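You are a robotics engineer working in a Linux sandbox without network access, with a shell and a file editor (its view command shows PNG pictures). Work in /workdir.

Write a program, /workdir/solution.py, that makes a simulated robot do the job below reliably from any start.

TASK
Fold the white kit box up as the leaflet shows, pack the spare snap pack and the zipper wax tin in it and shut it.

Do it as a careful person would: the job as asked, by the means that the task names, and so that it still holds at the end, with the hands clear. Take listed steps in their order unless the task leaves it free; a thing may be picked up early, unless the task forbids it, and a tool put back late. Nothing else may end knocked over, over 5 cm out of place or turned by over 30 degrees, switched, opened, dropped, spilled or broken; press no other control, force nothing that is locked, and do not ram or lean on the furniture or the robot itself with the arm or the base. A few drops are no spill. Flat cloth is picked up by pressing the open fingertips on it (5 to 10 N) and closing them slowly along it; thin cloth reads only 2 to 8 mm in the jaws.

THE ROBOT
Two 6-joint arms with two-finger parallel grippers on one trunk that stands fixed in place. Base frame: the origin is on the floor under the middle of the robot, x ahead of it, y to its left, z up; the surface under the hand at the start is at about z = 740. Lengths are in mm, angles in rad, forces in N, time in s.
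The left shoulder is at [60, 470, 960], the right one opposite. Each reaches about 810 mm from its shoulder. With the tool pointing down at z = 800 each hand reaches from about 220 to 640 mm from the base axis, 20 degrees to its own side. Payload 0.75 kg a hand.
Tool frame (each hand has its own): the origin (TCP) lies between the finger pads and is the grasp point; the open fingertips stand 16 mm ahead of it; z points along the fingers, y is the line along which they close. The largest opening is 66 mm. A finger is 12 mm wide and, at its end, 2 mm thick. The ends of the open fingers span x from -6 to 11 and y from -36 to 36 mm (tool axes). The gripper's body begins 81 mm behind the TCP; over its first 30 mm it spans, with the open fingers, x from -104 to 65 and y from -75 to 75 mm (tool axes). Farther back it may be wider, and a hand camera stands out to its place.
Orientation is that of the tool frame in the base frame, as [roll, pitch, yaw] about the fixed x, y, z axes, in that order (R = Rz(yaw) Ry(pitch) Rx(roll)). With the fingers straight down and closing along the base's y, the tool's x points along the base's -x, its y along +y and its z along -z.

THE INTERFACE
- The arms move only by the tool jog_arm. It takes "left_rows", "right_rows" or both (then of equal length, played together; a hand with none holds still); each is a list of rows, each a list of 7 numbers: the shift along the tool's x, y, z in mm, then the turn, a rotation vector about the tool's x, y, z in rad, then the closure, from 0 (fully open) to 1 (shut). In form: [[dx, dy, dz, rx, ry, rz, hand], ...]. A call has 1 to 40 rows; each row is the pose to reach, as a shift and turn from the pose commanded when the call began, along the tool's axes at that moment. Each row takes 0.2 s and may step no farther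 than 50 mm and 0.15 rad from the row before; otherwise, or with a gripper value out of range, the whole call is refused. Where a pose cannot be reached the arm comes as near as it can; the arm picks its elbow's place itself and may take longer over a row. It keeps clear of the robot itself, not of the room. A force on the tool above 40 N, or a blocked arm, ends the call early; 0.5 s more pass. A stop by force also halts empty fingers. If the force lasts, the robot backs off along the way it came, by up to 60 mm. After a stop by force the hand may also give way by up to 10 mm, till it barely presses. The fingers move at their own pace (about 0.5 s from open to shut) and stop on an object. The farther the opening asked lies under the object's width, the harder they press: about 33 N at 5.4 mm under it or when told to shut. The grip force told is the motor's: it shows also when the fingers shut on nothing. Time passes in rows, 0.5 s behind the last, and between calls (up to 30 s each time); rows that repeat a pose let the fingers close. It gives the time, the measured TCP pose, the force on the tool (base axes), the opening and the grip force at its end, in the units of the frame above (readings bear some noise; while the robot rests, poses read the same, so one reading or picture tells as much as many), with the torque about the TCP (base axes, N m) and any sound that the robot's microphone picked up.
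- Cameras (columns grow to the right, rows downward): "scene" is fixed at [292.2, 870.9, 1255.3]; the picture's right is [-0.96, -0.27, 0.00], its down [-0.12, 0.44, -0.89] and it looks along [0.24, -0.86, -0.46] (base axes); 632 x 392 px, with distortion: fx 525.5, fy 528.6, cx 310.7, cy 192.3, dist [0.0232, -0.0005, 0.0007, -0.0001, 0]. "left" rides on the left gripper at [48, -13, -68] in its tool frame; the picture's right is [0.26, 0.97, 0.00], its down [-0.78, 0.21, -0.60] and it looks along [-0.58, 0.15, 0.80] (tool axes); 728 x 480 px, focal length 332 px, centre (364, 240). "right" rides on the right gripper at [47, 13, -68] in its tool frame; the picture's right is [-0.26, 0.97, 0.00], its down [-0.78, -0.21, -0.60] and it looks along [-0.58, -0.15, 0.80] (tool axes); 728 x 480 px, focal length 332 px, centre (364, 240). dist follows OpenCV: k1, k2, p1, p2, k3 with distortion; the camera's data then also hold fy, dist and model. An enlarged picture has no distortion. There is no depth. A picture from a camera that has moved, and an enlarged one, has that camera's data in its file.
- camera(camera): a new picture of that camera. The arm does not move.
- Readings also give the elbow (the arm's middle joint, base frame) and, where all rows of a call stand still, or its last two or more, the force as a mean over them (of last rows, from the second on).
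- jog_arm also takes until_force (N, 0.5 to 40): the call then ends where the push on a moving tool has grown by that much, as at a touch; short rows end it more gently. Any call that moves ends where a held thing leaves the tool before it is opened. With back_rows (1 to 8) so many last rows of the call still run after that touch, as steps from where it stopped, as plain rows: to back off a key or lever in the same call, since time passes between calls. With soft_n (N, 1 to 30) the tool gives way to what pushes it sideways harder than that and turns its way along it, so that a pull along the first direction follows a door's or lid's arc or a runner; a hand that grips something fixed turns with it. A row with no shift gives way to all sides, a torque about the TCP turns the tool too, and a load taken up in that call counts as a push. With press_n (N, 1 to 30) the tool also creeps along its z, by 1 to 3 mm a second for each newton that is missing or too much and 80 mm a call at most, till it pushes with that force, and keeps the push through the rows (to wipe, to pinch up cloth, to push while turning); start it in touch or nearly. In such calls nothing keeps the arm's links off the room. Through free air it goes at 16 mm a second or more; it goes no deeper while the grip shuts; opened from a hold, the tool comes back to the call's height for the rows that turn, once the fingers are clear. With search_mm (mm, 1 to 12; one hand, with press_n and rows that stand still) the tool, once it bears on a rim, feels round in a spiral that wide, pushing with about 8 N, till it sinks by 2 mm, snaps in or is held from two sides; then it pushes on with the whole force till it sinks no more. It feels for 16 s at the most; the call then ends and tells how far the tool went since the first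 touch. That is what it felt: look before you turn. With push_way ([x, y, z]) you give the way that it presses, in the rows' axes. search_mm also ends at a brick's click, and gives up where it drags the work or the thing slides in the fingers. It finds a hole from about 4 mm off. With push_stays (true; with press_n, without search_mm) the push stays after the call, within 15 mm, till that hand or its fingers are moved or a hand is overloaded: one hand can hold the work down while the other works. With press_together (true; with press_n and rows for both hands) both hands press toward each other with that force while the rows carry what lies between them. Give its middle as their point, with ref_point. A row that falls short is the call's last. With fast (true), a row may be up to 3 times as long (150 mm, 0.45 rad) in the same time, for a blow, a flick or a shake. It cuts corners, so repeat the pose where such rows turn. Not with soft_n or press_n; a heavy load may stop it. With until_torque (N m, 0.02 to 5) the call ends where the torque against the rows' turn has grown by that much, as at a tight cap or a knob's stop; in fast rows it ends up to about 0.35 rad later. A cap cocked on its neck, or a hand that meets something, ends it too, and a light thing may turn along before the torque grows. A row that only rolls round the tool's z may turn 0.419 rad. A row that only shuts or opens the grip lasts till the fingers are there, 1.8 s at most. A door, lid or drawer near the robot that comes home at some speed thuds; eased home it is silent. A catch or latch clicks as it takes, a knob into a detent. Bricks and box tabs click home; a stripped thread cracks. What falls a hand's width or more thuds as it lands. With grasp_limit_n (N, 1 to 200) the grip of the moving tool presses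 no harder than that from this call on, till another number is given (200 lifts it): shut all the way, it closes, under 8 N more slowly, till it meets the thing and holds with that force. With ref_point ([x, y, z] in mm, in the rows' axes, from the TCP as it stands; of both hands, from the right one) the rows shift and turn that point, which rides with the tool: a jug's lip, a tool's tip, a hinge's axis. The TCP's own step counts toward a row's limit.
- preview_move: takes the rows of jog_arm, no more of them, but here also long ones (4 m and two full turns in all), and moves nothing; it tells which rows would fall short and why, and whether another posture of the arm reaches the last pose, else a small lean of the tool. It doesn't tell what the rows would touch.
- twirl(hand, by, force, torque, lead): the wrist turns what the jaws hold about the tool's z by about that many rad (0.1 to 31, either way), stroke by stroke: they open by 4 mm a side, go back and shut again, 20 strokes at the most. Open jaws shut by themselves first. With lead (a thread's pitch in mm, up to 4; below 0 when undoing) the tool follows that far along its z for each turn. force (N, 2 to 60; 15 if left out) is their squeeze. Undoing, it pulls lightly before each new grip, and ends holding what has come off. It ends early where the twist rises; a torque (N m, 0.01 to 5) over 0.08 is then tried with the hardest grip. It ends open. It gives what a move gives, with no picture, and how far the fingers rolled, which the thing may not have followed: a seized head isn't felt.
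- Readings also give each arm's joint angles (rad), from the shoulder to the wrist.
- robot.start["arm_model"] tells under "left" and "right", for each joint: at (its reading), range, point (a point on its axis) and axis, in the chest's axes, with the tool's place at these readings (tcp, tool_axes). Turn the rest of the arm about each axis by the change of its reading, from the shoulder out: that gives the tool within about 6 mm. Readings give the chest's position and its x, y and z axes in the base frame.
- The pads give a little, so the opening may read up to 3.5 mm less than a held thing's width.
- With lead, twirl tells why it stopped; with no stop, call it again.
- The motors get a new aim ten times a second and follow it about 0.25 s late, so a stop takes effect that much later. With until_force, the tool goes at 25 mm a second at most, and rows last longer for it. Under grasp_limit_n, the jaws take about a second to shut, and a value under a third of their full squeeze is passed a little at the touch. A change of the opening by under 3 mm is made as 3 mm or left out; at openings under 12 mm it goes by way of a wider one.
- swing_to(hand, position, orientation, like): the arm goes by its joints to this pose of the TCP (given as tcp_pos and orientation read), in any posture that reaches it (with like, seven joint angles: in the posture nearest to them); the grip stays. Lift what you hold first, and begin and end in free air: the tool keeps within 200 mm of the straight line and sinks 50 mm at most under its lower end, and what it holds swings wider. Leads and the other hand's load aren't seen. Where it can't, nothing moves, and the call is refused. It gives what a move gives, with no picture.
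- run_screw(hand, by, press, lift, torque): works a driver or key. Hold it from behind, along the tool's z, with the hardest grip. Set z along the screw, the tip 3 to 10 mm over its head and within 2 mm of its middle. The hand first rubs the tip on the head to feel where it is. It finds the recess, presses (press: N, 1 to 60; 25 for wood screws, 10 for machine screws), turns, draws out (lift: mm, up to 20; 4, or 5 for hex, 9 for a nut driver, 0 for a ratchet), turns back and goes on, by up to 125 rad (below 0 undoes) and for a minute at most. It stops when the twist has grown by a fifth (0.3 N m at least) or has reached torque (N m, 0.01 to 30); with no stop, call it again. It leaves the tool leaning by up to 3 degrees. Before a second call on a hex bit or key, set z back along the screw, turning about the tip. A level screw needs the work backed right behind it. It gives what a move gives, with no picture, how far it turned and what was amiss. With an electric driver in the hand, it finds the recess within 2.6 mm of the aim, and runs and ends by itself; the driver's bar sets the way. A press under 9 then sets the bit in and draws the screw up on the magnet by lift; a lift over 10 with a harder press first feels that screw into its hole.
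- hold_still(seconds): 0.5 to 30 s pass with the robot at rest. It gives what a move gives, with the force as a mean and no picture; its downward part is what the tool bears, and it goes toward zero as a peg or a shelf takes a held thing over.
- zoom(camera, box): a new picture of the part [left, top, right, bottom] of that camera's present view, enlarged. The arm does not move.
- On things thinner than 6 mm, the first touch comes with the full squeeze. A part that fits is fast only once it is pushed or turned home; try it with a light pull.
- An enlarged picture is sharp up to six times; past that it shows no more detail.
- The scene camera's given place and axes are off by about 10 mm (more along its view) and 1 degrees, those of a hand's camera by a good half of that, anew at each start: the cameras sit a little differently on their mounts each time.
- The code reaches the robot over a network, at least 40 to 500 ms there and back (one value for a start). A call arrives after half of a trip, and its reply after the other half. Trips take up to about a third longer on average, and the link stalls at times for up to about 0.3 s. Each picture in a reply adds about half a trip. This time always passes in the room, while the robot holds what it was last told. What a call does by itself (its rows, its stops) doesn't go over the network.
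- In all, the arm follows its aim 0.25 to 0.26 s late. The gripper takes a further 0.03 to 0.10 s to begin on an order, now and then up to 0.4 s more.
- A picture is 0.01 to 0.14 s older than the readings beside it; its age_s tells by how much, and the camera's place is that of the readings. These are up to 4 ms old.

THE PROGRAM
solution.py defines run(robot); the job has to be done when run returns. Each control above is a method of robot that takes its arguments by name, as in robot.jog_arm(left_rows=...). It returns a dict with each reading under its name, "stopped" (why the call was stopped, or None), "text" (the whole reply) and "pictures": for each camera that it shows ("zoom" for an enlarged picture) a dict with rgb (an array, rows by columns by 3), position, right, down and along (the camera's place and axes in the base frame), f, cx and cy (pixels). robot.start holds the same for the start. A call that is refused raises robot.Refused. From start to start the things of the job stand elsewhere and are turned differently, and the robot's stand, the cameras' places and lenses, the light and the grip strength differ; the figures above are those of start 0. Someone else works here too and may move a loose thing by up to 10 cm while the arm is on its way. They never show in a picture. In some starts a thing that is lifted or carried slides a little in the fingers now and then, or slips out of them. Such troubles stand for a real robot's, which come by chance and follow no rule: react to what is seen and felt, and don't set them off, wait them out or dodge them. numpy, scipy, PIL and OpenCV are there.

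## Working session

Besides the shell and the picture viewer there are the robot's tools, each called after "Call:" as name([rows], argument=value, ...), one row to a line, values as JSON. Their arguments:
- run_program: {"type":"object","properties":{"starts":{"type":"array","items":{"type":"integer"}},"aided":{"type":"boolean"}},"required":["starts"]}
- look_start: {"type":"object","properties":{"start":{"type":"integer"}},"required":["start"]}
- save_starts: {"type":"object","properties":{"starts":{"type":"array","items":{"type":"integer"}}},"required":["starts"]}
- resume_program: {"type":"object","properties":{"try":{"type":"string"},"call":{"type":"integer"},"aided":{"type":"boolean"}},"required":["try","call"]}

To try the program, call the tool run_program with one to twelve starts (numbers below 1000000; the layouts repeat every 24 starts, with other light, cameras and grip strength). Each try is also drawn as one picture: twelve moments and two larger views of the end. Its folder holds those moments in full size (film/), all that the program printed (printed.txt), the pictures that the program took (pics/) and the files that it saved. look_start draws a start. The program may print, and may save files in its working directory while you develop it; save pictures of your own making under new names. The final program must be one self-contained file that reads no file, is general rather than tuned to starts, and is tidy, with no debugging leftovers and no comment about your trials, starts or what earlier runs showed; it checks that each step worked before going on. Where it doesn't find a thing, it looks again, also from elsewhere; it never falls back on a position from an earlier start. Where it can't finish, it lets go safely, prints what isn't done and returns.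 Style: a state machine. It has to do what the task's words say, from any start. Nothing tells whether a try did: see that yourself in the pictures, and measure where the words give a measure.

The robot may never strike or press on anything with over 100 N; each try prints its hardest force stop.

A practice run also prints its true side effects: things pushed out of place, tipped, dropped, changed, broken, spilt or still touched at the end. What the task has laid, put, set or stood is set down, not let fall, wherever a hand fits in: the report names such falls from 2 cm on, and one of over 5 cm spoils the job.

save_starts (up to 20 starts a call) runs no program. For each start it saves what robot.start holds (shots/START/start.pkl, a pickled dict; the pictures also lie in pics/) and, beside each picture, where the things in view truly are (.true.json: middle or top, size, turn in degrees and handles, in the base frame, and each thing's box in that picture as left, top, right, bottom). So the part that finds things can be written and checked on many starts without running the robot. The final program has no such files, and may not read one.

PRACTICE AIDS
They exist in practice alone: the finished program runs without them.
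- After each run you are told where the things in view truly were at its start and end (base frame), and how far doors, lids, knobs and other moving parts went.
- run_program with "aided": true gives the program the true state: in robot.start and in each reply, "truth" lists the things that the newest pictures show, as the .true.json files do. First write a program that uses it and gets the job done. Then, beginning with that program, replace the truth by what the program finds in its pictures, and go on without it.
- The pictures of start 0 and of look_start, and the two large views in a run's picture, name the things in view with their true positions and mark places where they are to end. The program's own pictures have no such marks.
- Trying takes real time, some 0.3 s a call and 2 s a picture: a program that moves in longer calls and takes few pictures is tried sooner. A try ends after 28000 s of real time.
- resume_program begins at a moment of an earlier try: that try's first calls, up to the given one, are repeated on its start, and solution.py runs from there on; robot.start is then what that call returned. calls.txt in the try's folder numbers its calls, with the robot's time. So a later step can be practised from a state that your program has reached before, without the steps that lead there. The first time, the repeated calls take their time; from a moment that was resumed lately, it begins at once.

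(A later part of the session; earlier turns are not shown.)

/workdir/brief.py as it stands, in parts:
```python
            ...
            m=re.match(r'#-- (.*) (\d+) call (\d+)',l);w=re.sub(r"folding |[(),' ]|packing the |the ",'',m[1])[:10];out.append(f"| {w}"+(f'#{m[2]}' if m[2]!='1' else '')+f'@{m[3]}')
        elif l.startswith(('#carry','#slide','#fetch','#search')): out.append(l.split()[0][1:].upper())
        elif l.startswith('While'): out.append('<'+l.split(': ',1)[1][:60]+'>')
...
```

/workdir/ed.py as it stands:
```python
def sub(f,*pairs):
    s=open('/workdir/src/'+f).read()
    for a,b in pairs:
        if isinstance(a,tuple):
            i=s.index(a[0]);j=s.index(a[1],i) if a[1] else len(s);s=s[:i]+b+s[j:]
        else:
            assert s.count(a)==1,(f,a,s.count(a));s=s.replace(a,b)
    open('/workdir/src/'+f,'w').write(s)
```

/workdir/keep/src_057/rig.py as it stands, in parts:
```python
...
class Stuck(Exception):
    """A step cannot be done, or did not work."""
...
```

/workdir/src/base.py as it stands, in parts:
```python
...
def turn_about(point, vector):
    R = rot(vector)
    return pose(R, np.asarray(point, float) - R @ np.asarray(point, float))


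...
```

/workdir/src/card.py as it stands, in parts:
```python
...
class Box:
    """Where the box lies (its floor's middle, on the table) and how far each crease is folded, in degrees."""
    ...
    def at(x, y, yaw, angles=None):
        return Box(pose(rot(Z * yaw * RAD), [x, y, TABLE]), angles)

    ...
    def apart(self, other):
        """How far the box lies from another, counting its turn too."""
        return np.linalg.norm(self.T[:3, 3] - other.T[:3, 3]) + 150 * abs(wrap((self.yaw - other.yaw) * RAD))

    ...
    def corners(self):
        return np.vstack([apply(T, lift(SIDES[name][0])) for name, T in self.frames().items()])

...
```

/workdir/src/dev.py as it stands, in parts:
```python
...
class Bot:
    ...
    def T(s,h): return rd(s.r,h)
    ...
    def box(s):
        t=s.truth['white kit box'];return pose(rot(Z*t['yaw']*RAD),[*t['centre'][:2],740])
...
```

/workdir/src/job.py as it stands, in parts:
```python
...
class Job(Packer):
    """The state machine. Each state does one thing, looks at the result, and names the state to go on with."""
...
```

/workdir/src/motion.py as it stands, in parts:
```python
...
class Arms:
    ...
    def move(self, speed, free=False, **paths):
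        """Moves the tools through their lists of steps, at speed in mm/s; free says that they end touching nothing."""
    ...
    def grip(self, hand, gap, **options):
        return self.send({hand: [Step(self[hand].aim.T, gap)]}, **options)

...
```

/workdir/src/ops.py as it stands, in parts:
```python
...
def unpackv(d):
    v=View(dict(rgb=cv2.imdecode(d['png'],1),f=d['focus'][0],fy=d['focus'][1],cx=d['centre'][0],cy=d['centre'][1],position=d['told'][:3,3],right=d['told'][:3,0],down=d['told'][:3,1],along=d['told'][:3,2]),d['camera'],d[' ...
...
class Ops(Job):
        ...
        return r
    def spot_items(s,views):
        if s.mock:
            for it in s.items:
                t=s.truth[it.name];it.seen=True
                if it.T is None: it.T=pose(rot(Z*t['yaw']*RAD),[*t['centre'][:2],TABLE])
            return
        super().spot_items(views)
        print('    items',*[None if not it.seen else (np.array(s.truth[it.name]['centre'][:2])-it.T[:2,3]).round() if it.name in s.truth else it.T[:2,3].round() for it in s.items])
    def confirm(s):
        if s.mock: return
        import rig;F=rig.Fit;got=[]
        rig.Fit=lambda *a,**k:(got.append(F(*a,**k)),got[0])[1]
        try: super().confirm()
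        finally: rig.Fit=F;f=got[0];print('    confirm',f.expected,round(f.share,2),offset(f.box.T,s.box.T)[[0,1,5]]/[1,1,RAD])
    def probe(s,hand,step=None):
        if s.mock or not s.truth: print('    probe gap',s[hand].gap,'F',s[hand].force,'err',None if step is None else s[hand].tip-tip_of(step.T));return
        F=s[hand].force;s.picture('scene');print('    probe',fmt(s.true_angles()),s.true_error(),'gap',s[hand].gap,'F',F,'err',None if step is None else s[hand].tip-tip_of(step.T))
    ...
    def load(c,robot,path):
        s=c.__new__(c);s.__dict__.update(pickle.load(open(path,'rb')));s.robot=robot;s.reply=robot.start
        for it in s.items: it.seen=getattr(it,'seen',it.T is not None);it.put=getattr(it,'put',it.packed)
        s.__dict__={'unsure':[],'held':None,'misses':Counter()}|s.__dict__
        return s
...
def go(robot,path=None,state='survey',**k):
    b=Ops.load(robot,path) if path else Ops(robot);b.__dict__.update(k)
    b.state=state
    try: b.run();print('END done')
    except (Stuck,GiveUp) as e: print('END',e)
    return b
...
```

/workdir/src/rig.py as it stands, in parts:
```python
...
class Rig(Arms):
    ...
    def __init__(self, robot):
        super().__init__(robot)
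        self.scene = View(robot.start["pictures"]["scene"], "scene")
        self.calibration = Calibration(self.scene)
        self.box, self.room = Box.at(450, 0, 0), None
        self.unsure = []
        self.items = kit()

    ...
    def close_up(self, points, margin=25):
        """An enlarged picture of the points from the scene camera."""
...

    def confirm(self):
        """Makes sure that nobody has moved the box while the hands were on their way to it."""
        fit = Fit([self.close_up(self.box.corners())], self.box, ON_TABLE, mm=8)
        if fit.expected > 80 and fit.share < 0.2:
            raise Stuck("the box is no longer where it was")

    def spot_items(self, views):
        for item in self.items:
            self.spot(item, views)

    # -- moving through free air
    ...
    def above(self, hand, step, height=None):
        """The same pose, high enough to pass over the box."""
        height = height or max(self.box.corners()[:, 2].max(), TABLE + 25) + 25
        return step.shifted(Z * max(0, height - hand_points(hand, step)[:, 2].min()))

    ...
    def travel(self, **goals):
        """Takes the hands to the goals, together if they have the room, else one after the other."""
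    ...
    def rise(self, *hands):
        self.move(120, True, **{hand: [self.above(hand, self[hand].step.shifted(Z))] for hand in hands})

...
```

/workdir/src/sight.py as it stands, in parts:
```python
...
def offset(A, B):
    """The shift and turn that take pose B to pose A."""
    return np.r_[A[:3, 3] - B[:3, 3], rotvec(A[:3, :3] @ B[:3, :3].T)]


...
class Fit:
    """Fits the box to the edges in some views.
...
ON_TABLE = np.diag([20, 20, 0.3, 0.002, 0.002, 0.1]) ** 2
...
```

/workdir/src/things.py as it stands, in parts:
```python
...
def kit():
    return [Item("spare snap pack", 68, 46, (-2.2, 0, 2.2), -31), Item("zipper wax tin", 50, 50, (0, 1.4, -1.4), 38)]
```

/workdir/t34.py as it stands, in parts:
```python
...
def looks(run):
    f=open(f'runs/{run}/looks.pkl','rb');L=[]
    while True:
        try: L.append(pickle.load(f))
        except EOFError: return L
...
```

```bash
cd /workdir && cat > t47.py <<'E'
from plan import *
rng=np.random.default_rng(0);res=[]
for f in sorted(glob.glob('runs/066_*/looks.pkl'))[:5]:
    L=[];fh=open(f,'rb')
    while True:
        try: L.append(pickle.load(fh))
        except EOFError: break
    for l in L[::2]:
        v=unpackv(l['views'][0]);b=l['box']
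        for k in range(4):
            a=rng.uniform(0,6.28);d=rng.uniform(30,100)
            B=Box.at(*(b.T[:2,3]+d*np.array([math.cos(a),math.sin(a)])),b.yaw+rng.uniform(-10,10)*(k%2),b.angles)
            F=Fit([v],B,ON_TABLE,mm=8);res.append((d,F.expected,F.share,np.linalg.norm(offset(F.box.T,B.T)[:2])))
R=np.array(res);print(len(R),'undetected',((R[:,2]>=.2)|(R[:,1]<=80)).mean(),np.percentile(R[:,2],[50,75,90,97])*100)
E
python t47.py; grep -h "    confirm" runs/06[1-9]*/log.txt runs/07*/log.txt | tr -d '[]' | awk '{print $2,$3,sqrt($4*$4+$5*$5),$6}' | python -c "
import sys,numpy as np
R=np.loadtxt(sys.stdin);print(len(R));print(np.percentile(R,[0,1,5,50,95,99,100],axis=0).round(2))"; sed -n 1,75p src/sight.py
```

```text
256 undetected 0.09375 [ 5.1 11.5 19.8 27.3]
919
[[ 1.1300e+02  1.8000e-01  0.0000e+00 -1.7000e+00]
 [ 1.4354e+02  4.0000e-01  1.0000e-01 -5.0000e-01]
 [ 1.8000e+02  5.1000e-01  3.2000e-01 -2.0000e-01]
 [ 4.0100e+02  8.3000e-01  1.2500e+00  0.0000e+00]
 [ 5.6610e+02  9.6000e-01  3.3000e+00  2.0000e-01]
 [ 5.9282e+02  9.9000e-01  5.9800e+00  8.0000e-01]
 [ 6.1400e+02  9.9000e-01  2.5090e+01  4.4000e+00]]
from motion import *
from card import *
from scipy.ndimage import map_coordinates
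from scipy.optimize import least_squares
# ---8<---
# ---------------------------------------------------------------- pictures

MOUNT = {hand: pose(axes([-0.5766, e * 0.1527, 0.8026], x=[e * 0.256, 0.9666, 0]), [47.6, -e * 12.65, -67])
         for hand, e in zip(HANDS, (1, -1))}
FINGER_OUTLINE = np.array([[16.2, 9.2, -14], [8.15, 2, 16], [8.15, 0, 16], [-1.25, -0.2, 16], [-12.4, 3, -14]])


class View:
    """A picture without distortion. told is its camera's pose as the robot gave it, eye the best one known."""

    def __init__(self, picture, camera, tool=None):
        self.camera, self.tool = camera, tool
        self.focus = np.array([picture["f"], picture.get("fy", picture["f"])], float)
        self.centre = np.array([picture["cx"], picture["cy"]], float)
        self.rgb = np.asarray(picture["rgb"])
        if picture.get("dist") is not None:
            lens = np.array([[self.focus[0], 0, self.centre[0]], [0, self.focus[1], self.centre[1]], [0, 0, 1]])
            self.rgb = cv2.undistort(self.rgb, lens, np.array(picture["dist"], float))
        R = Rotation.from_matrix(np.column_stack([picture["right"], picture["down"], picture["along"]])).as_matrix()
        self.eye = self.told = pose(R, picture["position"])
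        self.size = np.array(self.rgb.shape[1::-1])
        self.smooth = cv2.GaussianBlur(self.rgb.astype("f4"), (0, 0), 0.8)
        self.white = np.percentile(self.smooth[..., 2], 92)
        dark = (self.smooth.max(-1) < 0.33 * self.white).astype("u1")
        self.hidden = cv2.dilate(cv2.morphologyEx(dark, cv2.MORPH_OPEN, np.ones((9, 9))), np.ones((9, 9)))
        red, _, blue = self.smooth.transpose(2, 0, 1)
        self.pallor = (blue - 0.6 * red * np.median((blue / (red + 1))[blue >= self.white])) / (0.4 * self.white)
        self.shade = np.where(self.hidden, np.nan, self.pallor)

    def project(self, points):
        q = apply(inv(self.eye), points)
        return np.where(q[..., 2:] > 20, self.centre + self.focus * q[..., :2] / np.maximum(q[..., 2:], 20), -1e4)

    def holds(self, pixels, margin=3):
        return ((pixels > margin) & (pixels < self.size - 1 - margin)).all(-1)

    def colours(self, points):
        """The colours seen at a grid of points, and which of them lie in the picture."""
        pixels = self.project(points).astype("f4")
        return cv2.remap(self.smooth, pixels[..., 0], pixels[..., 1], cv2.INTER_LINEAR), self.holds(pixels)


def grid(xs, ys, z):
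    return lift(np.stack(np.meshgrid(xs, ys, indexing="ij"), -1), z)


def skew(v):
    return np.array([[0, -v[2], v[1]], [v[2], 0, -v[0]], [-v[1], v[0], 0]])


def spread(arm, mm, rad):
    """Covariance of a shift and turn about the origin, for a doubt of mm and rad about the point at arm."""
    carry = np.block([[np.eye(3), skew(arm)], [np.zeros((3, 3)), np.eye(3)]])
    return carry @ np.diag(np.r_[np.ones(3) * mm, np.ones(3) * rad] ** 2) @ carry.T


def nudged(T, step):
    return pose(rot(step[3:6]) @ T[:3, :3], T[:3, 3] + step[:3])


def offset(A, B):
    """The shift and turn that take pose B to pose A."""
    return np.r_[A[:3, 3] - B[:3, 3], rotvec(A[:3, :3] @ B[:3, :3].T)]


def find_edges(view, shade, points, along, outward, reach):
    """Looks across model edges, up to reach pixels, for the steepest fall of shade toward their outside.

    Gives where one was found, how many pixels off it is, and the pixels that a shift of each point is worth.
    """
```

```bash
cd /workdir && python - <<'E'
from ed import sub
sub('rig.py',(('''    def confirm(self):''','''    def spot_items('''),'''    def confirm(self):
        """Makes sure that nobody has moved the box while the hands were on their way. A doubt that proved idle is not raised again."""
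        if self.doubted and self.box.apart(self.doubted) < 8:
            return
        fit = Fit([self.close_up(self.box.corners())], self.box, ON_TABLE, mm=8)
        if fit.expected > 80 and (fit.share < 0.36 or fit.box.apart(self.box) > 12):
            self.doubted = self.box
            raise Stuck("the box seems to have been moved")

'''),('''        self.unsure = []
        self.items = kit()''','''        self.unsure, self.doubted = [], None
        self.items = kit()'''))
sub('ops.py',("{'unsure':[],","{'doubted':None,'unsure':[],"),
("finally: rig.Fit=F;f=got[0];print('    confirm',f.expected,round(f.share,2),offset(f.box.T,s.box.T)[[0,1,5]]/[1,1,RAD])",
"finally:\n            rig.Fit=F\n            for f in got: print('    confirm',f.expected,round(f.share,2),offset(f.box.T,s.box.T)[[0,1,5]]/[1,1,RAD])"))
E
cat > solution.py <<'E'
import sys; sys.path.insert(0,'/workdir/src')
from ops import *
import ops
RNG=np.random.default_rng(int(time.time()*1000)%100000)
done=set()
def approach(s,**goals):
    key=s.state
    if key in('sides','ears','roll','wings','back','lower') and key not in done and not any(s[h].push.any() for h in HANDS):
        done.add(key);a=RNG.uniform(0,6.28);d=RNG.uniform(40,100);D=turn_about(s.box.T[:3,3],Z*RNG.uniform(-15,15)*RAD);D[:2,3]+=d*np.array([math.cos(a),math.sin(a)])
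        s.box=Box(D@s.box.T,s.box.angles);print('#inject',key,round(d),round(a/RAD))
        s.rise(*goals);s.travel(**{h:s.above(h,g) for h,g in goals.items()});s.confirm();print('  ! UNDETECTED');raise Stuck('undetected')
    Job.approach(s,**goals)
def carry_item(s,way,speed):
    hand,item,_=s.held
    if speed==150 and item.name not in done:
        done.add(item.name);k=max(1,int(len(way)*RNG.choice([0.1,0.4,0.7,1.0])));s.move(speed,True,**{hand:way[:k]});print('#inject slip',item.name,k,len(way),s[hand].tip)
        s.grip(hand,item.width+8);s.grip(hand,0);way=way[k-1:]
    Job.carry_item(s,way,speed)
Ops.approach=approach;Ops.carry_item=carry_item
def run(robot):
    go(robot)
E
sed -i "s/elif l.startswith(('#carry'/elif l.startswith('#inject'): out.append('{'+l[8:50]+'}')\n        elif l.startswith(('#carry'/" brief.py
```

```text
(no output)
```

Call:
run_program(starts=[24,26,27,29,31,39], aided=true)

```text
start 24: the program ran to its end; ended at 1331 s after 672 calls; force stops 0; side effects: none; picture: runs/075_start24/film.png
truly, at the start (base frame, mm): white kit box middle [441.0, 39.0, 741.0], turned -12.0 degrees; spare snap pack middle [490.0, -372.0, 749.0], turned -129.0 degrees; white kit box inside top [441.0, 41.0, 743.0], turned -12.0 degrees; zipper wax tin middle [463.0, -247.0, 749.0], turned -159.0 degrees; white kit box left side middle [329.0, 62.0, 741.0], turned to -0.0 degrees (shut 90.0, open 0.0); white kit box left front ear middle [310.0, -28.0, 741.0], turned to -0.0 degrees (shut 90.0, open 0.0); white kit box left back ear middle [348.0, 153.0, 741.0], turned to 0.0 degrees (shut 90.0, open 0.0); white kit box front wall middle [421.0, -53.0, 741.0], turned to -0.0 degrees (shut 90.0, open 0.0); white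 kit box wall top middle [415.0, -83.0, 741.0], turned to -0.0 degrees (shut 90.0, open 0.0); white kit box back wall middle [460.0, 132.0, 741.0], turned to -0.0 degrees (shut 90.0, open 0.0); white kit box inner wall middle [409.0, -113.0, 741.0], turned to -0.0 degrees (shut 90.0, open 0.0); white kit box left lid wing middle [378.0, 242.0, 741.0], turned to 0.0 degrees (shut 90.0, open 0.0); white kit box right side middle [552.0, 16.0, 741.0], turned to 0.0 degrees (shut 90.0, open 0.0); white kit box right front ear middle [533.0, -75.0, 741.0], turned to -0.0 degrees (shut 90.0, open 0.0); white kit box lid middle [478.0, 219.0, 741.0], turned to 0.0 degrees (shut 90.0, open 0.0); white kit box right back ear middle [571.0, 107.0, 741.0], turned to 0.0 degrees (shut 90.0, open 0.0)
truly, at the end (base frame, mm): white kit box middle [440.0, -63.0, 742.0], turned 21.0 degrees; white kit box wall top middle [462.0, -122.0, 797.0], turned to 89.4 degrees (shut 90.0, open 0.0); white kit box left side middle [359.0, -94.0, 769.0], turned to 90.0 degrees (shut 90.0, open 0.0); white kit box left lid wing middle [363.0, -87.0, 773.0], turned to 95.2 degrees (shut 90.0, open 0.0); white kit box front wall middle [463.0, -126.0, 769.0], turned to 89.5 degrees (shut 90.0, open 0.0); white kit box inner wall middle [461.0, -119.0, 769.0], turned to 89.8 degrees (shut 90.0, open 0.0); white kit box lid middle [437.0, -57.0, 793.0], turned to 95.2 degrees (shut 90.0, open 0.0); white kit box lid flap middle [459.0, -115.0, 767.0], turned to 84.6 degrees (shut 90.0, open 0.0); white kit box back wall middle [415.0, 0.0, 769.0], turned to 87.9 degrees (shut 90.0, open 0.0); white kit box right back ear middle [470.0, 17.0, 769.0], turned to 89.5 degrees (shut 90.0, open 0.0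); white kit box right lid wing middle [512.0, -30.0, 773.0], turned to 95.9 degrees (shut 90.0, open 0.0); white kit box right side middle [520.0, -32.0, 769.0], turned to 89.8 degrees (shut 90.0, open 0.0)
truly, parts that move: white kit box left side turns from 90 (shut) to 0 (open) degrees: -0 at the start, -0 to 149.2 on the way, 90 at the end; white kit box left front ear turns from 90 (shut) to 0 (open) degrees: -0 at the start, -37.7 to 158.8 on the way, 89.6 at the end; white kit box left back ear turns from 90 (shut) to 0 (open) degrees: 0 at the start, -37.7 to 159.1 on the way, 89.5 at the end; white kit box front wall turns from 90 (shut) to 0 (open) degrees: -0 at the start, -0 to 90.4 on the way, 89.5 at the end; white kit box wall top turns from 90 (shut) to 0 (open) degrees: -0 at the start, -0 to 98.1 on the way, 89.4 at the end; white kit box back wall turns from 90 (shut) to 0 (open) degrees: -0 at the start, -4.6 to 90.5 on the way, 87.9 at the end; white kit box inner wall turns from 90 (shut) to 0 (open) degrees: -0 at the start, -0 to 99.7 on the way, 89.8 at the end; white kit box left lid wing turns from 90 (shut) to 0 (open) degrees: 0 at the start, 0 to 165 on the way, 95.2 at the end

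start 26: the program ran to its end; ended at 1416 s after 773 calls; force stops 0; side effects: wj zip wax was dropped, not set down; zipper wax tin was let fall 6 cm into its place; picture: runs/075_start26/film.png
truly, at the start (base frame, mm): white kit box middle [448.0, 65.0, 741.0], turned 35.0 degrees; spare snap pack middle [404.0, -247.0, 749.0], turned 80.0 degrees; white kit box inside top [447.0, 66.0, 743.0], turned 35.0 degrees; zipper wax tin middle [316.0, -220.0, 749.0], turned -74.0 degrees; white kit box left back ear middle [302.0, 75.0, 741.0], turned to 0.0 degrees (shut 90.0, open 0.0); white kit box back wall middle [394.0, 142.0, 741.0], turned to -0.0 degrees (shut 90.0, open 0.0); white kit box left side middle [355.0, -1.0, 741.0], turned to 0.0 degrees (shut 90.0, open 0.0); white kit box left lid wing middle [258.0, 159.0, 741.0], turned to 0.0 degrees (shut 90.0, open 0.0); white kit box lid middle [343.0, 215.0, 741.0], turned to 0.0 degrees (shut 90.0, open 0.0); white kit box left front ear middle [408.0, -76.0, 741.0], turned to -0.0 degrees (shut 90.0, open 0.0); white kit box right back ear middle [489.0, 206.0, 741.0], turned to 0.0 degrees (shut 90.0, open 0.0); white kit box front wall middle [502.0, -13.0, 741.0], turned to -0.0 degrees (shut 90.0, open 0.0); white kit box right side middle [542.0, 130.0, 741.0], turned to 0.0 degrees (shut 90.0, open 0.0); white kit box lid flap middle [295.0, 284.0, 741.0], turned to 0.0 degrees (shut 90.0, open 0.0); white kit box right lid wing middle [426.0, 276.0, 741.0], turned to 0.0 degrees (shut 90.0, open 0.0); white kit box wall top middle [520.0, -38.0, 741.0], turned to -0.0 degrees (shut 90.0, open 0.0)
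truly, at the end (base frame, mm): white kit box middle [396.0, -79.0, 741.0], turned 20.0 degrees; white kit box wall top middle [418.0, -138.0, 797.0], turned to 89.9 degrees (shut 90.0, open 0.0); white kit box left lid wing middle [319.0, -101.0, 773.0], turned to 94.8 degrees (shut 90.0, open 0.0); white kit box left side middle [315.0, -108.0, 769.0], turned to 90.5 degrees (shut 90.0, open 0.0); white kit box front wall middle [419.0, -142.0, 769.0], turned to 89.5 degrees (shut 90.0, open 0.0); white kit box inner wall middle [416.0, -135.0, 769.0], turned to 89.3 degrees (shut 90.0, open 0.0); white kit box lid middle [394.0, -72.0, 793.0], turned to 95.1 degrees (shut 90.0, open 0.0); white kit box lid flap middle [415.0, -131.0, 767.0], turned to 84.6 degrees (shut 90.0, open 0.0); white kit box right front ear middle [471.0, -119.0, 769.0], turned to 89.6 degrees (shut 90.0, open 0.0); white kit box back wall middle [373.0, -15.0, 769.0], turned to 87.9 degrees (shut 90.0, open 0.0); white kit box right lid wing middle [468.0, -47.0, 773.0], turned to 100.4 degrees (shut 90.0, open 0.0); white kit box right side middle [477.0, -49.0, 769.0], turned to 90.5 degrees (shut 90.0, open 0.0); white kit box right back ear middle [428.0, 0.0, 769.0], turned to 89.5 degrees (shut 90.0, open 0.0); kit box leaflet middle [729.0, 230.0, 873.0], turned -90.0 degrees
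truly, parts that move: white kit box left back ear turns from 90 (shut) to 0 (open) degrees: 0 at the start, -57.8 to 161.6 on the way, 93.4 at the end; white kit box back wall turns from 90 (shut) to 0 (open) degrees: -0 at the start, -4.2 to 90.6 on the way, 87.9 at the end; white kit box left side turns from 90 (shut) to 0 (open) degrees: 0 at the start, 0 to 154.7 on the way, 90.5 at the end; white kit box left lid wing turns from 90 (shut) to 0 (open) degrees: 0 at the start, 0 to 162.4 on the way, 94.8 at the end; white kit box lid turns from 90 (shut) to 0 (open) degrees: 0 at the start, -0.2 to 95.2 on the way, 95.1 at the end; white kit box left front ear turns from 90 (shut) to 0 (open) degrees: -0 at the start, -57.8 to 158.5 on the way, 89.6 at the end; white kit box right back ear turns from 90 (shut) to 0 (open) degrees: 0 at the start, -73.8 to 159.2 on the way, 89.5 at the end; white kit box front wall turns from 90 (shut) to 0 (open) degrees: -0 at the start, -0.3 to 90.5 on the way, 89.5 at the end

start 27: the program ran to its end; ended at 1450 s after 706 calls; force stops 0; side effects: wj zip wax was dropped, not set down; spare snap pack was let fall 5 cm into its place; zipper wax tin was let fall 6 cm into its place; picture: runs/075_start27/film.png
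truly, at the start (base frame, mm): white kit box middle [427.0, 3.0, 741.0], turned -2.0 degrees; spare snap pack middle [462.0, -292.0, 749.0], turned 83.0 degrees; white kit box inside top [427.0, 5.0, 743.0], turned -2.0 degrees; zipper wax tin middle [380.0, -239.0, 749.0], turned -59.0 degrees; white kit box left back ear middle [316.0, 99.0, 741.0], turned to 0.0 degrees (shut 90.0, open 0.0); white kit box left side middle [313.0, 7.0, 741.0], turned to 0.0 degrees (shut 90.0, open 0.0); white kit box back wall middle [430.0, 97.0, 741.0], turned to -0.0 degrees (shut 90.0, open 0.0); white kit box left lid wing middle [331.0, 192.0, 741.0], turned to 0.0 degrees (shut 90.0, open 0.0); white kit box lid middle [433.0, 186.0, 741.0], turned to 0.0 degrees (shut 90.0, open 0.0); white kit box left front ear middle [310.0, -86.0, 741.0], turned to -0.0 degrees (shut 90.0, open 0.0); white kit box front wall middle [424.0, -91.0, 741.0], turned to -0.0 degrees (shut 90.0, open 0.0); white kit box right back ear middle [544.0, 92.0, 741.0], turned to 0.0 degrees (shut 90.0, open 0.0); white kit box lid flap middle [436.0, 270.0, 741.0], turned to 0.0 degrees (shut 90.0, open 0.0); white kit box right side middle [541.0, -1.0, 741.0], turned to 0.0 degrees (shut 90.0, open 0.0); white kit box right lid wing middle [536.0, 186.0, 741.0], turned to 0.0 degrees (shut 90.0, open 0.0); white kit box wall top middle [423.0, -122.0, 741.0], turned to -0.0 degrees (shut 90.0, open 0.0)
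truly, at the end (base frame, mm): white kit box middle [386.0, -49.0, 741.0], turned 21.0 degrees; white kit box wall top middle [409.0, -108.0, 796.0], turned to 91.5 degrees (shut 90.0, open 0.0); white kit box front wall middle [410.0, -111.0, 769.0], turned to 89.5 degrees (shut 90.0, open 0.0); white kit box left side middle [305.0, -79.0, 769.0], turned to 90.1 degrees (shut 90.0, open 0.0); white kit box left lid wing middle [310.0, -72.0, 773.0], turned to 96.4 degrees (shut 90.0, open 0.0); white kit box inner wall middle [407.0, -105.0, 769.0], turned to 87.8 degrees (shut 90.0, open 0.0); white kit box lid flap middle [406.0, -100.0, 767.0], turned to 84.6 degrees (shut 90.0, open 0.0); white kit box lid middle [384.0, -42.0, 793.0], turned to 95.2 degrees (shut 90.0, open 0.0); white kit box back wall middle [362.0, 14.0, 769.0], turned to 87.9 degrees (shut 90.0, open 0.0); white kit box right back ear middle [417.0, 31.0, 769.0], turned to 89.5 degrees (shut 90.0, open 0.0); white kit box right lid wing middle [460.0, -15.0, 773.0], turned to 93.3 degrees (shut 90.0, open 0.0); white kit box right side middle [467.0, -18.0, 769.0], turned to 90.3 degrees (shut 90.0, open 0.0); kit box leaflet middle [716.0, 212.0, 873.0], turned -87.0 degrees; blue window panel middle [385.0, 565.0, 753.0], turned -90.0 degrees
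truly, parts that move: white kit box left back ear turns from 90 (shut) to 0 (open) degrees: 0 at the start, -45.7 to 163.3 on the way, 91.3 at the end; white kit box left side turns from 90 (shut) to 0 (open) degrees: 0 at the start, 0 to 151.3 on the way, 90.1 at the end; white kit box back wall turns from 90 (shut) to 0 (open) degrees: -0 at the start, -3.6 to 90.6 on the way, 87.9 at the end; white kit box left lid wing turns from 90 (shut) to 0 (open) degrees: 0 at the start, 0 to 164.4 on the way, 96.4 at the end; white kit box lid turns from 90 (shut) to 0 (open) degrees: 0 at the start, -0.3 to 95.2 on the way, 95.2 at the end; white kit box left front ear turns from 90 (shut) to 0 (open) degrees: -0 at the start, -45.7 to 156.1 on the way, 89.6 at the end; white kit box front wall turns from 90 (shut) to 0 (open) degrees: -0 at the start, -0.2 to 90.4 on the way, 89.5 at the end; white kit box right back ear turns from 90 (shut) to 0 (open) degrees: 0 at the start, -48.9 to 159.2 on the way, 89.5 at the end

start 29: the program ran to its end; ended at 1115 s after 696 calls; force stops 0; side effects: wj spare snaps was dropped, not set down; spare snap pack was let fall 6 cm into its place; picture: runs/075_start29/film.png
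truly, at the start (base frame, mm): white kit box middle [453.0, -7.0, 741.0], turned 18.0 degrees; spare snap pack middle [487.0, -234.0, 749.0], turned 82.0 degrees; white kit box inside top [453.0, -5.0, 743.0], turned 18.0 degrees; zipper wax tin middle [332.0, -231.0, 749.0], turned -173.0 degrees; white kit box left back ear middle [316.0, 45.0, 741.0], turned to 0.0 degrees (shut 90.0, open 0.0); white kit box left side middle [345.0, -43.0, 741.0], turned to 0.0 degrees (shut 90.0, open 0.0); white kit box back wall middle [423.0, 82.0, 741.0], turned to -0.0 degrees (shut 90.0, open 0.0); white kit box left lid wing middle [297.0, 137.0, 741.0], turned to 0.0 degrees (shut 90.0, open 0.0); white kit box lid middle [395.0, 167.0, 741.0], turned to 0.0 degrees (shut 90.0, open 0.0); white kit box inner wall middle [502.0, -155.0, 741.0], turned to -0.0 degrees (shut 90.0, open 0.0); white kit box left front ear middle [374.0, -131.0, 741.0], turned to -0.0 degrees (shut 90.0, open 0.0); white kit box wall top middle [493.0, -126.0, 741.0], turned to -0.0 degrees (shut 90.0, open 0.0); white kit box front wall middle [483.0, -97.0, 741.0], turned to -0.0 degrees (shut 90.0, open 0.0); white kit box right back ear middle [532.0, 117.0, 741.0], turned to 0.0 degrees (shut 90.0, open 0.0); white kit box lid flap middle [368.0, 247.0, 741.0], turned to 0.0 degrees (shut 90.0, open 0.0); white kit box right side middle [561.0, 29.0, 741.0], turned to 0.0 degrees (shut 90.0, open 0.0)
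truly, at the end (base frame, mm): white kit box middle [390.0, -70.0, 742.0], turned 21.0 degrees; spare snap pack middle [459.0, -165.0, 749.0], turned 58.0 degrees; white kit box inside top [390.0, -69.0, 743.0], turned 21.0 degrees; zipper wax tin middle [354.0, -79.0, 752.0], turned 152.0 degrees; white kit box wall top middle [413.0, -129.0, 797.0], turned to 88.9 degrees (shut 90.0, open 0.0); white kit box front wall middle [414.0, -133.0, 769.0], turned to 89.5 degrees (shut 90.0, open 0.0); white kit box right front ear middle [467.0, -109.0, 769.0], turned to 89.6 degrees (shut 90.0, open 0.0); white kit box inner wall middle [412.0, -126.0, 770.0], turned to 90.3 degrees (shut 90.0, open 0.0); white kit box left front ear middle [360.0, -150.0, 769.0], turned to 89.6 degrees (shut 90.0, open 0.0); white kit box right side middle [471.0, -39.0, 769.0], turned to 89.1 degrees (shut 90.0, open 0.0); white kit box lid flap middle [317.0, 120.0, 875.0], turned to 58.5 degrees (shut 90.0, open 0.0); white kit box left side middle [309.0, -101.0, 769.0], turned to 90.1 degrees (shut 90.0, open 0.0); white kit box right back ear middle [422.0, 9.0, 769.0], turned to 91.8 degrees (shut 90.0, open 0.0); white kit box left back ear middle [315.0, -33.0, 769.0], turned to 92.2 degrees (shut 90.0, open 0.0); white kit box back wall middle [358.0, 12.0, 759.0], turned to 38.6 degrees (shut 90.0, open 0.0); white kit box right lid wing middle [411.0, 96.0, 832.0], turned to 96.7 degrees (shut 90.0, open 0.0)
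truly, parts that move: white kit box left back ear turns from 90 (shut) to 0 (open) degrees: 0 at the start, -49.1 to 157.5 on the way, 92.2 at the end; white kit box left side turns from 90 (shut) to 0 (open) degrees: 0 at the start, 0 to 152.2 on the way, 90.1 at the end; white kit box back wall turns from 90 (shut) to 0 (open) degrees: -0 at the start, -4.6 to 88.8 on the way, 38.6 at the end; white kit box left lid wing turns from 90 (shut) to 0 (open) degrees: 0 at the start, 0 to 165.3 on the way, 97.2 at the end; white kit box lid turns from 90 (shut) to 0 (open) degrees: 0 at the start, -0.3 to 9.8 on the way, -0.3 at the end; white kit box inner wall turns from 90 (shut) to 0 (open) degrees: -0 at the start, -0 to 100.7 on the way, 90.3 at the end; white kit box left front ear turns from 90 (shut) to 0 (open) degrees: -0 at the start, -49.1 to 155.6 on the way, 89.6 at the end; white kit box wall top turns from 90 (shut) to 0 (open) degrees: -0 at the start, -0 to 97.1 on the way, 88.9 at the end

start 31: the program ran to its end; ended at 1598 s after 903 calls; force stops 0; side effects: zipper wax tin was let fall 3 cm into its place; picture: runs/075_start31/film.png
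truly, at the start (base frame, mm): white kit box middle [447.0, -22.0, 741.0], turned 21.0 degrees; spare snap pack middle [451.0, -281.0, 749.0], turned -133.0 degrees; white kit box inside top [447.0, -20.0, 743.0], turned 21.0 degrees; zipper wax tin middle [341.0, -242.0, 749.0], turned 56.0 degrees; white kit box left back ear middle [308.0, 25.0, 741.0], turned to 0.0 degrees (shut 90.0, open 0.0); white kit box left lid wing middle [286.0, 116.0, 741.0], turned to 0.0 degrees (shut 90.0, open 0.0); white kit box back wall middle [414.0, 66.0, 741.0], turned to -0.0 degrees (shut 90.0, open 0.0); white kit box lid middle [382.0, 150.0, 741.0], turned to 0.0 degrees (shut 90.0, open 0.0); white kit box left side middle [340.0, -62.0, 741.0], turned to 0.0 degrees (shut 90.0, open 0.0); white kit box lid flap middle [353.0, 229.0, 741.0], turned to 0.0 degrees (shut 90.0, open 0.0); white kit box inner wall middle [502.0, -167.0, 741.0], turned to -0.0 degrees (shut 90.0, open 0.0); white kit box left front ear middle [373.0, -149.0, 741.0], turned to -0.0 degrees (shut 90.0, open 0.0); white kit box wall top middle [491.0, -139.0, 741.0], turned to -0.0 degrees (shut 90.0, open 0.0); white kit box right lid wing middle [477.0, 189.0, 741.0], turned to 0.0 degrees (shut 90.0, open 0.0); white kit box front wall middle [480.0, -110.0, 741.0], turned to -0.0 degrees (shut 90.0, open 0.0); white kit box right back ear middle [521.0, 105.0, 741.0], turned to 0.0 degrees (shut 90.0, open 0.0)
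truly, at the end (base frame, mm): white kit box middle [391.0, -58.0, 741.0], turned 22.0 degrees; spare snap pack middle [451.0, -281.0, 749.0], turned -133.0 degrees; white kit box inside top [390.0, -57.0, 743.0], turned 22.0 degrees; zipper wax tin middle [355.0, -105.0, 768.0], turned 109.0 degrees; white kit box lid flap middle [315.0, 129.0, 877.0], turned to 58.2 degrees (shut 90.0, open 0.0); white kit box right lid wing middle [410.0, 108.0, 833.0], turned to 96.0 degrees (shut 90.0, open 0.0); white kit box lid middle [332.0, 87.0, 815.0], turned to -0.3 degrees (shut 90.0, open 0.0); white kit box wall top middle [415.0, -117.0, 797.0], turned to 89.9 degrees (shut 90.0, open 0.0); white kit box left lid wing middle [263.0, 48.0, 833.0], turned to 99.2 degrees (shut 90.0, open 0.0); white kit box left side middle [311.0, -91.0, 769.0], turned to 90.4 degrees (shut 90.0, open 0.0); white kit box front wall middle [416.0, -120.0, 769.0], turned to 89.5 degrees (shut 90.0, open 0.0); white kit box left back ear middle [315.0, -23.0, 769.0], turned to 93.3 degrees (shut 90.0, open 0.0); white kit box back wall middle [358.0, 23.0, 759.0], turned to 39.3 degrees (shut 90.0, open 0.0); white kit box right back ear middle [420.0, 21.0, 769.0], turned to 91.7 degrees (shut 90.0, open 0.0); white kit box right side middle [471.0, -26.0, 769.0], turned to 90.5 degrees (shut 90.0, open 0.0); kit box leaflet middle [717.0, 166.0, 873.0], turned -88.0 degrees
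truly, parts that move: white kit box left back ear turns from 90 (shut) to 0 (open) degrees: 0 at the start, -56.7 to 163.2 on the way, 93.3 at the end; white kit box left lid wing turns from 90 (shut) to 0 (open) degrees: 0 at the start, 0 to 167.9 on the way, 99.2 at the end; white kit box back wall turns from 90 (shut) to 0 (open) degrees: -0 at the start, -4.2 to 90.1 on the way, 39.3 at the end; white kit box lid turns from 90 (shut) to 0 (open) degrees: 0 at the start, -0.3 to 9.6 on the way, -0.3 at the end; white kit box left side turns from 90 (shut) to 0 (open) degrees: 0 at the start, 0 to 154.3 on the way, 90.4 at the end; white kit box lid flap turns from 90 (shut) to 0 (open) degrees: 0 at the start, 0 to 106.9 on the way, 58.2 at the end; white kit box inner wall turns from 90 (shut) to 0 (open) degrees: -0 at the start, -0 to 100.8 on the way, 89.4 at the end; white kit box left front ear turns from 90 (shut) to 0 (open) degrees: -0 at the start, -56.8 to 153.6 on the way, 89.6 at the end

start 39: the program ran to its end; ended at 1862 s after 902 calls; force stops 0; side effects: none; picture: runs/075_start39/film.png
truly, at the start (base frame, mm): white kit box middle [457.0, 19.0, 741.0], turned 12.0 degrees; spare snap pack middle [515.0, -270.0, 749.0], turned -14.0 degrees; white kit box inside top [457.0, 21.0, 743.0], turned 12.0 degrees; zipper wax tin middle [335.0, -247.0, 749.0], turned 66.0 degrees; white kit box left front ear middle [365.0, -95.0, 741.0], turned to -0.0 degrees (shut 90.0, open 0.0); white kit box left back ear middle [326.0, 86.0, 741.0], turned to 0.0 degrees (shut 90.0, open 0.0); white kit box left side middle [345.0, -4.0, 741.0], turned to 0.0 degrees (shut 90.0, open 0.0); white kit box inner wall middle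 [489.0, -133.0, 741.0], turned to -0.0 degrees (shut 90.0, open 0.0); white kit box wall top middle [483.0, -103.0, 741.0], turned to -0.0 degrees (shut 90.0, open 0.0); white kit box left lid wing middle [318.0, 180.0, 741.0], turned to 0.0 degrees (shut 90.0, open 0.0); white kit box front wall middle [476.0, -73.0, 741.0], turned to -0.0 degrees (shut 90.0, open 0.0); white kit box back wall middle [437.0, 112.0, 741.0], turned to -0.0 degrees (shut 90.0, open 0.0); white kit box lid middle [419.0, 199.0, 741.0], turned to 0.0 degrees (shut 90.0, open 0.0); white kit box lid flap middle [401.0, 281.0, 741.0], turned to 0.0 degrees (shut 90.0, open 0.0); white kit box right front ear middle [588.0, -48.0, 741.0], turned to -0.0 degrees (shut 90.0, open 0.0); white kit box right back ear middle [549.0, 134.0, 741.0], turned to 0.0 degrees (shut 90.0, open 0.0)
truly, at the end (base frame, mm): white kit box middle [396.0, -72.0, 741.0], turned 23.0 degrees; white kit box wall top middle [420.0, -131.0, 797.0], turned to 89.7 degrees (shut 90.0, open 0.0); white kit box left front ear middle [367.0, -153.0, 769.0], turned to 89.6 degrees (shut 90.0, open 0.0); white kit box left side middle [316.0, -105.0, 769.0], turned to 90.2 degrees (shut 90.0, open 0.0); white kit box left lid wing middle [321.0, -98.0, 773.0], turned to 99.0 degrees (shut 90.0, open 0.0); white kit box front wall middle [421.0, -134.0, 769.0], turned to 89.5 degrees (shut 90.0, open 0.0); white kit box inner wall middle [419.0, -127.0, 769.0], turned to 89.6 degrees (shut 90.0, open 0.0); white kit box lid middle [393.0, -66.0, 793.0], turned to 95.1 degrees (shut 90.0, open 0.0); white kit box lid flap middle [417.0, -123.0, 767.0], turned to 84.6 degrees (shut 90.0, open 0.0); white kit box right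 front ear middle [473.0, -109.0, 769.0], turned to 89.6 degrees (shut 90.0, open 0.0); white kit box back wall middle [370.0, -10.0, 769.0], turned to 87.9 degrees (shut 90.0, open 0.0); white kit box right lid wing middle [468.0, -37.0, 773.0], turned to 95.8 degrees (shut 90.0, open 0.0); white kit box right side middle [476.0, -39.0, 769.0], turned to 89.9 degrees (shut 90.0, open 0.0); blue window panel middle [385.0, 565.0, 753.0], turned -90.0 degrees; kit box leaflet middle [727.0, 201.0, 873.0], turned -88.0 degrees
truly, parts that move: white kit box left front ear turns from 90 (shut) to 0 (open) degrees: -0 at the start, -55 to 156.7 on the way, 89.6 at the end; white kit box left back ear turns from 90 (shut) to 0 (open) degrees: 0 at the start, -55 to 160.2 on the way, 89.5 at the end; white kit box left side turns from 90 (shut) to 0 (open) degrees: 0 at the start, 0 to 153.8 on the way, 90.2 at the end; white kit box inner wall turns from 90 (shut) to 0 (open) degrees: -0 at the start, -0 to 100.2 on the way, 89.6 at the end; white kit box wall top turns from 90 (shut) to 0 (open) degrees: -0 at the start, -0.1 to 97.6 on the way, 89.7 at the end; white kit box left lid wing turns from 90 (shut) to 0 (open) degrees: 0 at the start, 0 to 168 on the way, 99 at the end; white kit box front wall turns from 90 (shut) to 0 (open) degrees: -0 at the start, -0.3 to 90.4 on the way, 89.5 at the end; white kit box back wall turns from 90 (shut) to 0 (open) degrees: -0 at the start, -2.4 to 90.5 on the way, 87.9 at the end
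```

```bash
cd /workdir; for n in 24 26 27 29 31 39; do W=6000 python brief.py runs/075_start$n | sed -E 's/ (s|e|w)[-+]+=[-0-9]+//g; s/ (front|top|inner|flap)=[-0-9]+//g; s/<the box seems to have been moved.>/<moved>/g; s/gettingonw/go/g; s/ \|//g'; echo; done | cut -c1-2300
```

```text
075_start24 findingbox@0 side-1@35 SLIDE {sides 57 10} <moved> go@38 fit0.16 side-1#2@51 SLIDE fit0.11 side1@99 CARRY ear-11@140 {ears 61 221} <moved> go@143 fit0.04 ear-11#2@156 ear-1-1@182 ear11@208 ear1-1@235 front@260 CARRY rollingfro@300 {roll 40 117} <moved> go@303 rollingfro#2@311 !click, click'] lockingits@340 wing-1@355 CARRY {wings 47 219} <moved> go@358 fit0.08 wing-1#2@371 CARRY wing1@414 flap@438 CARRY back@482 {back 60 183} <moved> go@485 fit0.11 back#2@498 back=40 takingzipp@523 {slip zipper wax tin 2 5 [ 434.8 -180.9  81} <the zipper wax tin is not in the fingers.> go@537 takingzipp#2@545 takingspar@569 {slip spare snap pack 8 21 [ 480.9 -256.8  } <the spare snap pack is not in the fingers.> go#2@585 takingspar#2@593 loweringli@615 {lower 80 329} <moved> go@618 fit0.06 loweringli#2@631 tuckingfla@641 back=90 lid=56 lid=95 END done

075_start26 findingbox@0 side-1@37 SLIDE {sides 55 101} <moved> go@40 side-1#2@48 SLIDE fit0.09 SLIDE SLIDE side1@122 CARRY CARRY ~box side1#2@182 ear-11@205 {ears 97 138} <moved> go@208 fit0.04 ear-11#2@221 ear-1-1@247 ear11@273 ear1-1@301 front@329 CARRY rollingfro@371 {roll 84 130} <moved> go@374 fit0.09 rollingfro#2@387 !click, click'] lockingits@415 wing-1@428 CARRY {wings 56 10} <moved> go@431 fit0.15 wing-1#2@444 CARRY wing1@486 flap@511 CARRY back@555 {back 94 79} <moved> go@558 fit0.03 back#2@571 back=40 SEARCH takingzipp@600 {slip zipper wax tin 8 8 [348.5 -79.6 814.3} <the zipper wax tin is not in the fingers.> go@616 takingzipp#2@624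 takingspar@651 {slip spare snap pack 1 19 [ 396.7 -238.2  } <the spare snap pack is not in the fingers.> go#2@666 takingspar#2@674 loweringli@700 {lower 74 309} <moved> go@703 fit0.06 loweringli#2@716 tuckingfla@727 back=90 lid=56 (est lid=62) fit0.54 tuckingfla#2@748 lid=91 (est back=94) lid=95 END done

075_start27 findingbox@0 side-1@37 SLIDE {sides 94 6} <moved> go@40 fit0.11 side-1#2@53 SLIDE fit0.09 side1@97 CARRY ear-11@141 {ears 77 230} <moved> go@144 fit0.03 ear-11#2@157 ear-1-1@185 ear11@212 ear1-1@237 front@264 CARRY rollingfro@306 {roll 87 56} <moved> go@309 fit0.06 rollingfro#2@322 !click, click'] lockingits@351 wing-1@366 CARRY {wings 64 181} <moved> go@369 fit0.21 wing-1#2@382 CARRY wing1@424 flap@451 CARRY back@494 {back 50 214} <moved> go@497 back#2@505 back=39 takingzipp@532 {slip zipper wax tin 6 6 [360.4 -73.9 814.1} <the zipper wax tin is not in the fingers.> go@546 takingzipp#2@554 takingspar@580 {slip spare snap pack 18 18 [418.9 -47.6 81} <the spare snap pack is not in the fingers.> go#2@595 takingspar#2@603 loweringli@631 {lower 43 161} <moved> go@634 fit0.12 loweringli#2@647 tuckingfla@659 back=90 lid=59 tuckingfla#2@677 back=85 lid=66 lid=95 END done

075_start29 findingbox@0 side-1@37 SLIDE {sides 96 62} <moved> go@40 fit0.05 side-1#2@53 SLIDE fit0.07 side1@100 CARRY ear-11@142 {ears 47 275} <moved> go@145 fit0.15 ear-11#2@158 ear-1-1@186 ear11@213 ear1-1@239 front@267 CARRY rollingfro@311 {roll 48 48} <moved> go@314 fit0.03 rollingfro#2@327 !click, click'] lockingits@356 wing-1@370 CARRY {wings 90 81} <moved> go@373 fit0.09 wing-1#2@386 CARRY wing1@426 flap@452 CARRY back@494 {back 51 244} <moved> go@497 fit0.11 back#2@510 back=39 SEARCH takingzipp@540 {slip zipper wax tin 1 7 [ 341.9 -208.9  81} <the zipper wax tin is not in the fingers.> go@553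 SEARCH takingzipp#2@565 takingspar@592 {slip spare snap pack 7 18 [ 464.2 -161.   } <the spare snap pack is not in the fingers.> go#2@605 takingspar#2@613 <the spare snap pack is no longer there.> go#3@619 takingspar#3@627 <the spare snap pack is no longer there.> go#4@634 takingspar#4@642 <the spare snap pack is no longer there.> go#5@650 takingspar#5@658 <the spare snap pack is no longer there.> go#6@666 takingspar#6@674 <the spare snap pack is no longer there.> go#7@682 takingspar#7@690 <the spare snap pack is no longer there.> go#8@696 END getting on with packing the snap pack and the tin did not work

075_start31 findingbox@0 side-1@38 SLIDE {sides 74 314} <moved> go@41 fit0.05 side-1#2@54 SLIDE fit0.06 SLIDE (est) side1@114 CARRY CARRY CARRY CARRY CARRY side1#2@222 ear-11@249 {ears 43 343} <moved> go@252 ear-11#2@260 ear-1-1@288 ear11@315 ear1-1@341 front@369 CARRY rollingfro@412 {roll 82 112} <moved> go@415 fit0.08 rollingfro#2@428 !click, click'] lockingits@456 wing-1@471 CARRY {wings 99 142} <moved> go@474 fit0.08 wing-1#2@487 CARRY wing1@527 flap@553 CARRY back@595 {back 84 298} <moved> go@598 fit0.12 back#2@611 back=40 takingzipp@635 {slip zipper wax tin 6 9 [ 343.  -134.7  81} !stopped in row 1 (right hand): the hel <the zipper wax tin is not in the fingers.> go@651 SEARCH <the zipper wax tin is not to be seen.> go#2@687 SEARCH <the zipper wax tin is not to be seen.> go#3@723 SEARCH <the zipper wax tin is not to be seen.> go#4@759 SEARCH <the zipper wax tin is not to be seen.> go#5@795 SEARCH <the zipper wax tin is not to be seen.> go#6@831 SEARCH <the zipper wax tin is not to be seen.> go#7@867 SEARCH <the zipper wax tin is not to be seen.> go#8@903 END getting on with packing the snap pack and the tin did not work

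075_start39 findingbox@0 side-1@37 SLIDE {sides 91 15} <moved> go@40 fit0.11 side-1#2@53 SLIDE fit0.11 side1@101 CARRY CARRY ear-11@162 {ears 59 70} <moved> go@165 fit0.05 ear-11#2@178 ear-1-1@202 ear11@230 ear1-1@258 front@286 CARRY CARRY rollingfro@344 {roll 97 21} <moved> go@347 fit0.02 rollingfro#2@360 !click, click'] lockingits@389 wing-1@404 CARRY {wings 92 55} <moved> go@407 fit0.01 wing-1#2@420 CARRY wing1@461 flap@487 CARRY back@528 {back 50 1} <moved> go@531 fit0.12 back#2@544 back=39 takingzipp@568 {slip zipper wax tin 3 8 [ 343.3 -181.5  81} <the zipper wax tin is not in the fingers.> go@586 SEARCH takingzipp#2@598 <moved> go#2@615 SEARCH takingzipp#3@637 takingspar@663 {slip spare snap pack 1 6 [ 500.  -234.5  8} <the spare snap pack is not in the fingers.> go#3@678 takingspar#2@686 loweringli@713 {lower 50 183} <moved> go@717 fit0.12 loweringli#2@731 <moved> go#2@735 loweringli#3@744 !left hand out of reach, approached as  <a finger was stopped.> go#3@754 !left hand out of reach, approached as  !left hand out of reach, approached as  <an arm was stopped on its way.> go#4@759 !left hand out of reach, approached as  !left hand out of reach, approached as  <an arm was stopped on its way.> go#5@764 !left hand out of reach, approached as  back=44 lid=11 (est lid=0) fit0.22 (est lid=0) fit0.14 (est lid=0) fit0.36 (est lid=0) fit0.15 (est lid=0) fit0.20 (est lid=0) fit0.10 (est lid=0) fit0.12 (est lid=0) fit0.30 (est lid=0) fit0.13 <the box is not to be seen.> go#6@841 (est) (est) (est) (est back=55) (est lid=0) (est) (est) fit0.43 (est) (est) (est back=87) (est lid=0) (est) (est) (est) (est) (est) fit0.20 (est) (est) (est back=53) (est lid=0) (est) loweringli#4@863 tuckingfla@875 back=90 lid=60 lid=95 END done
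```

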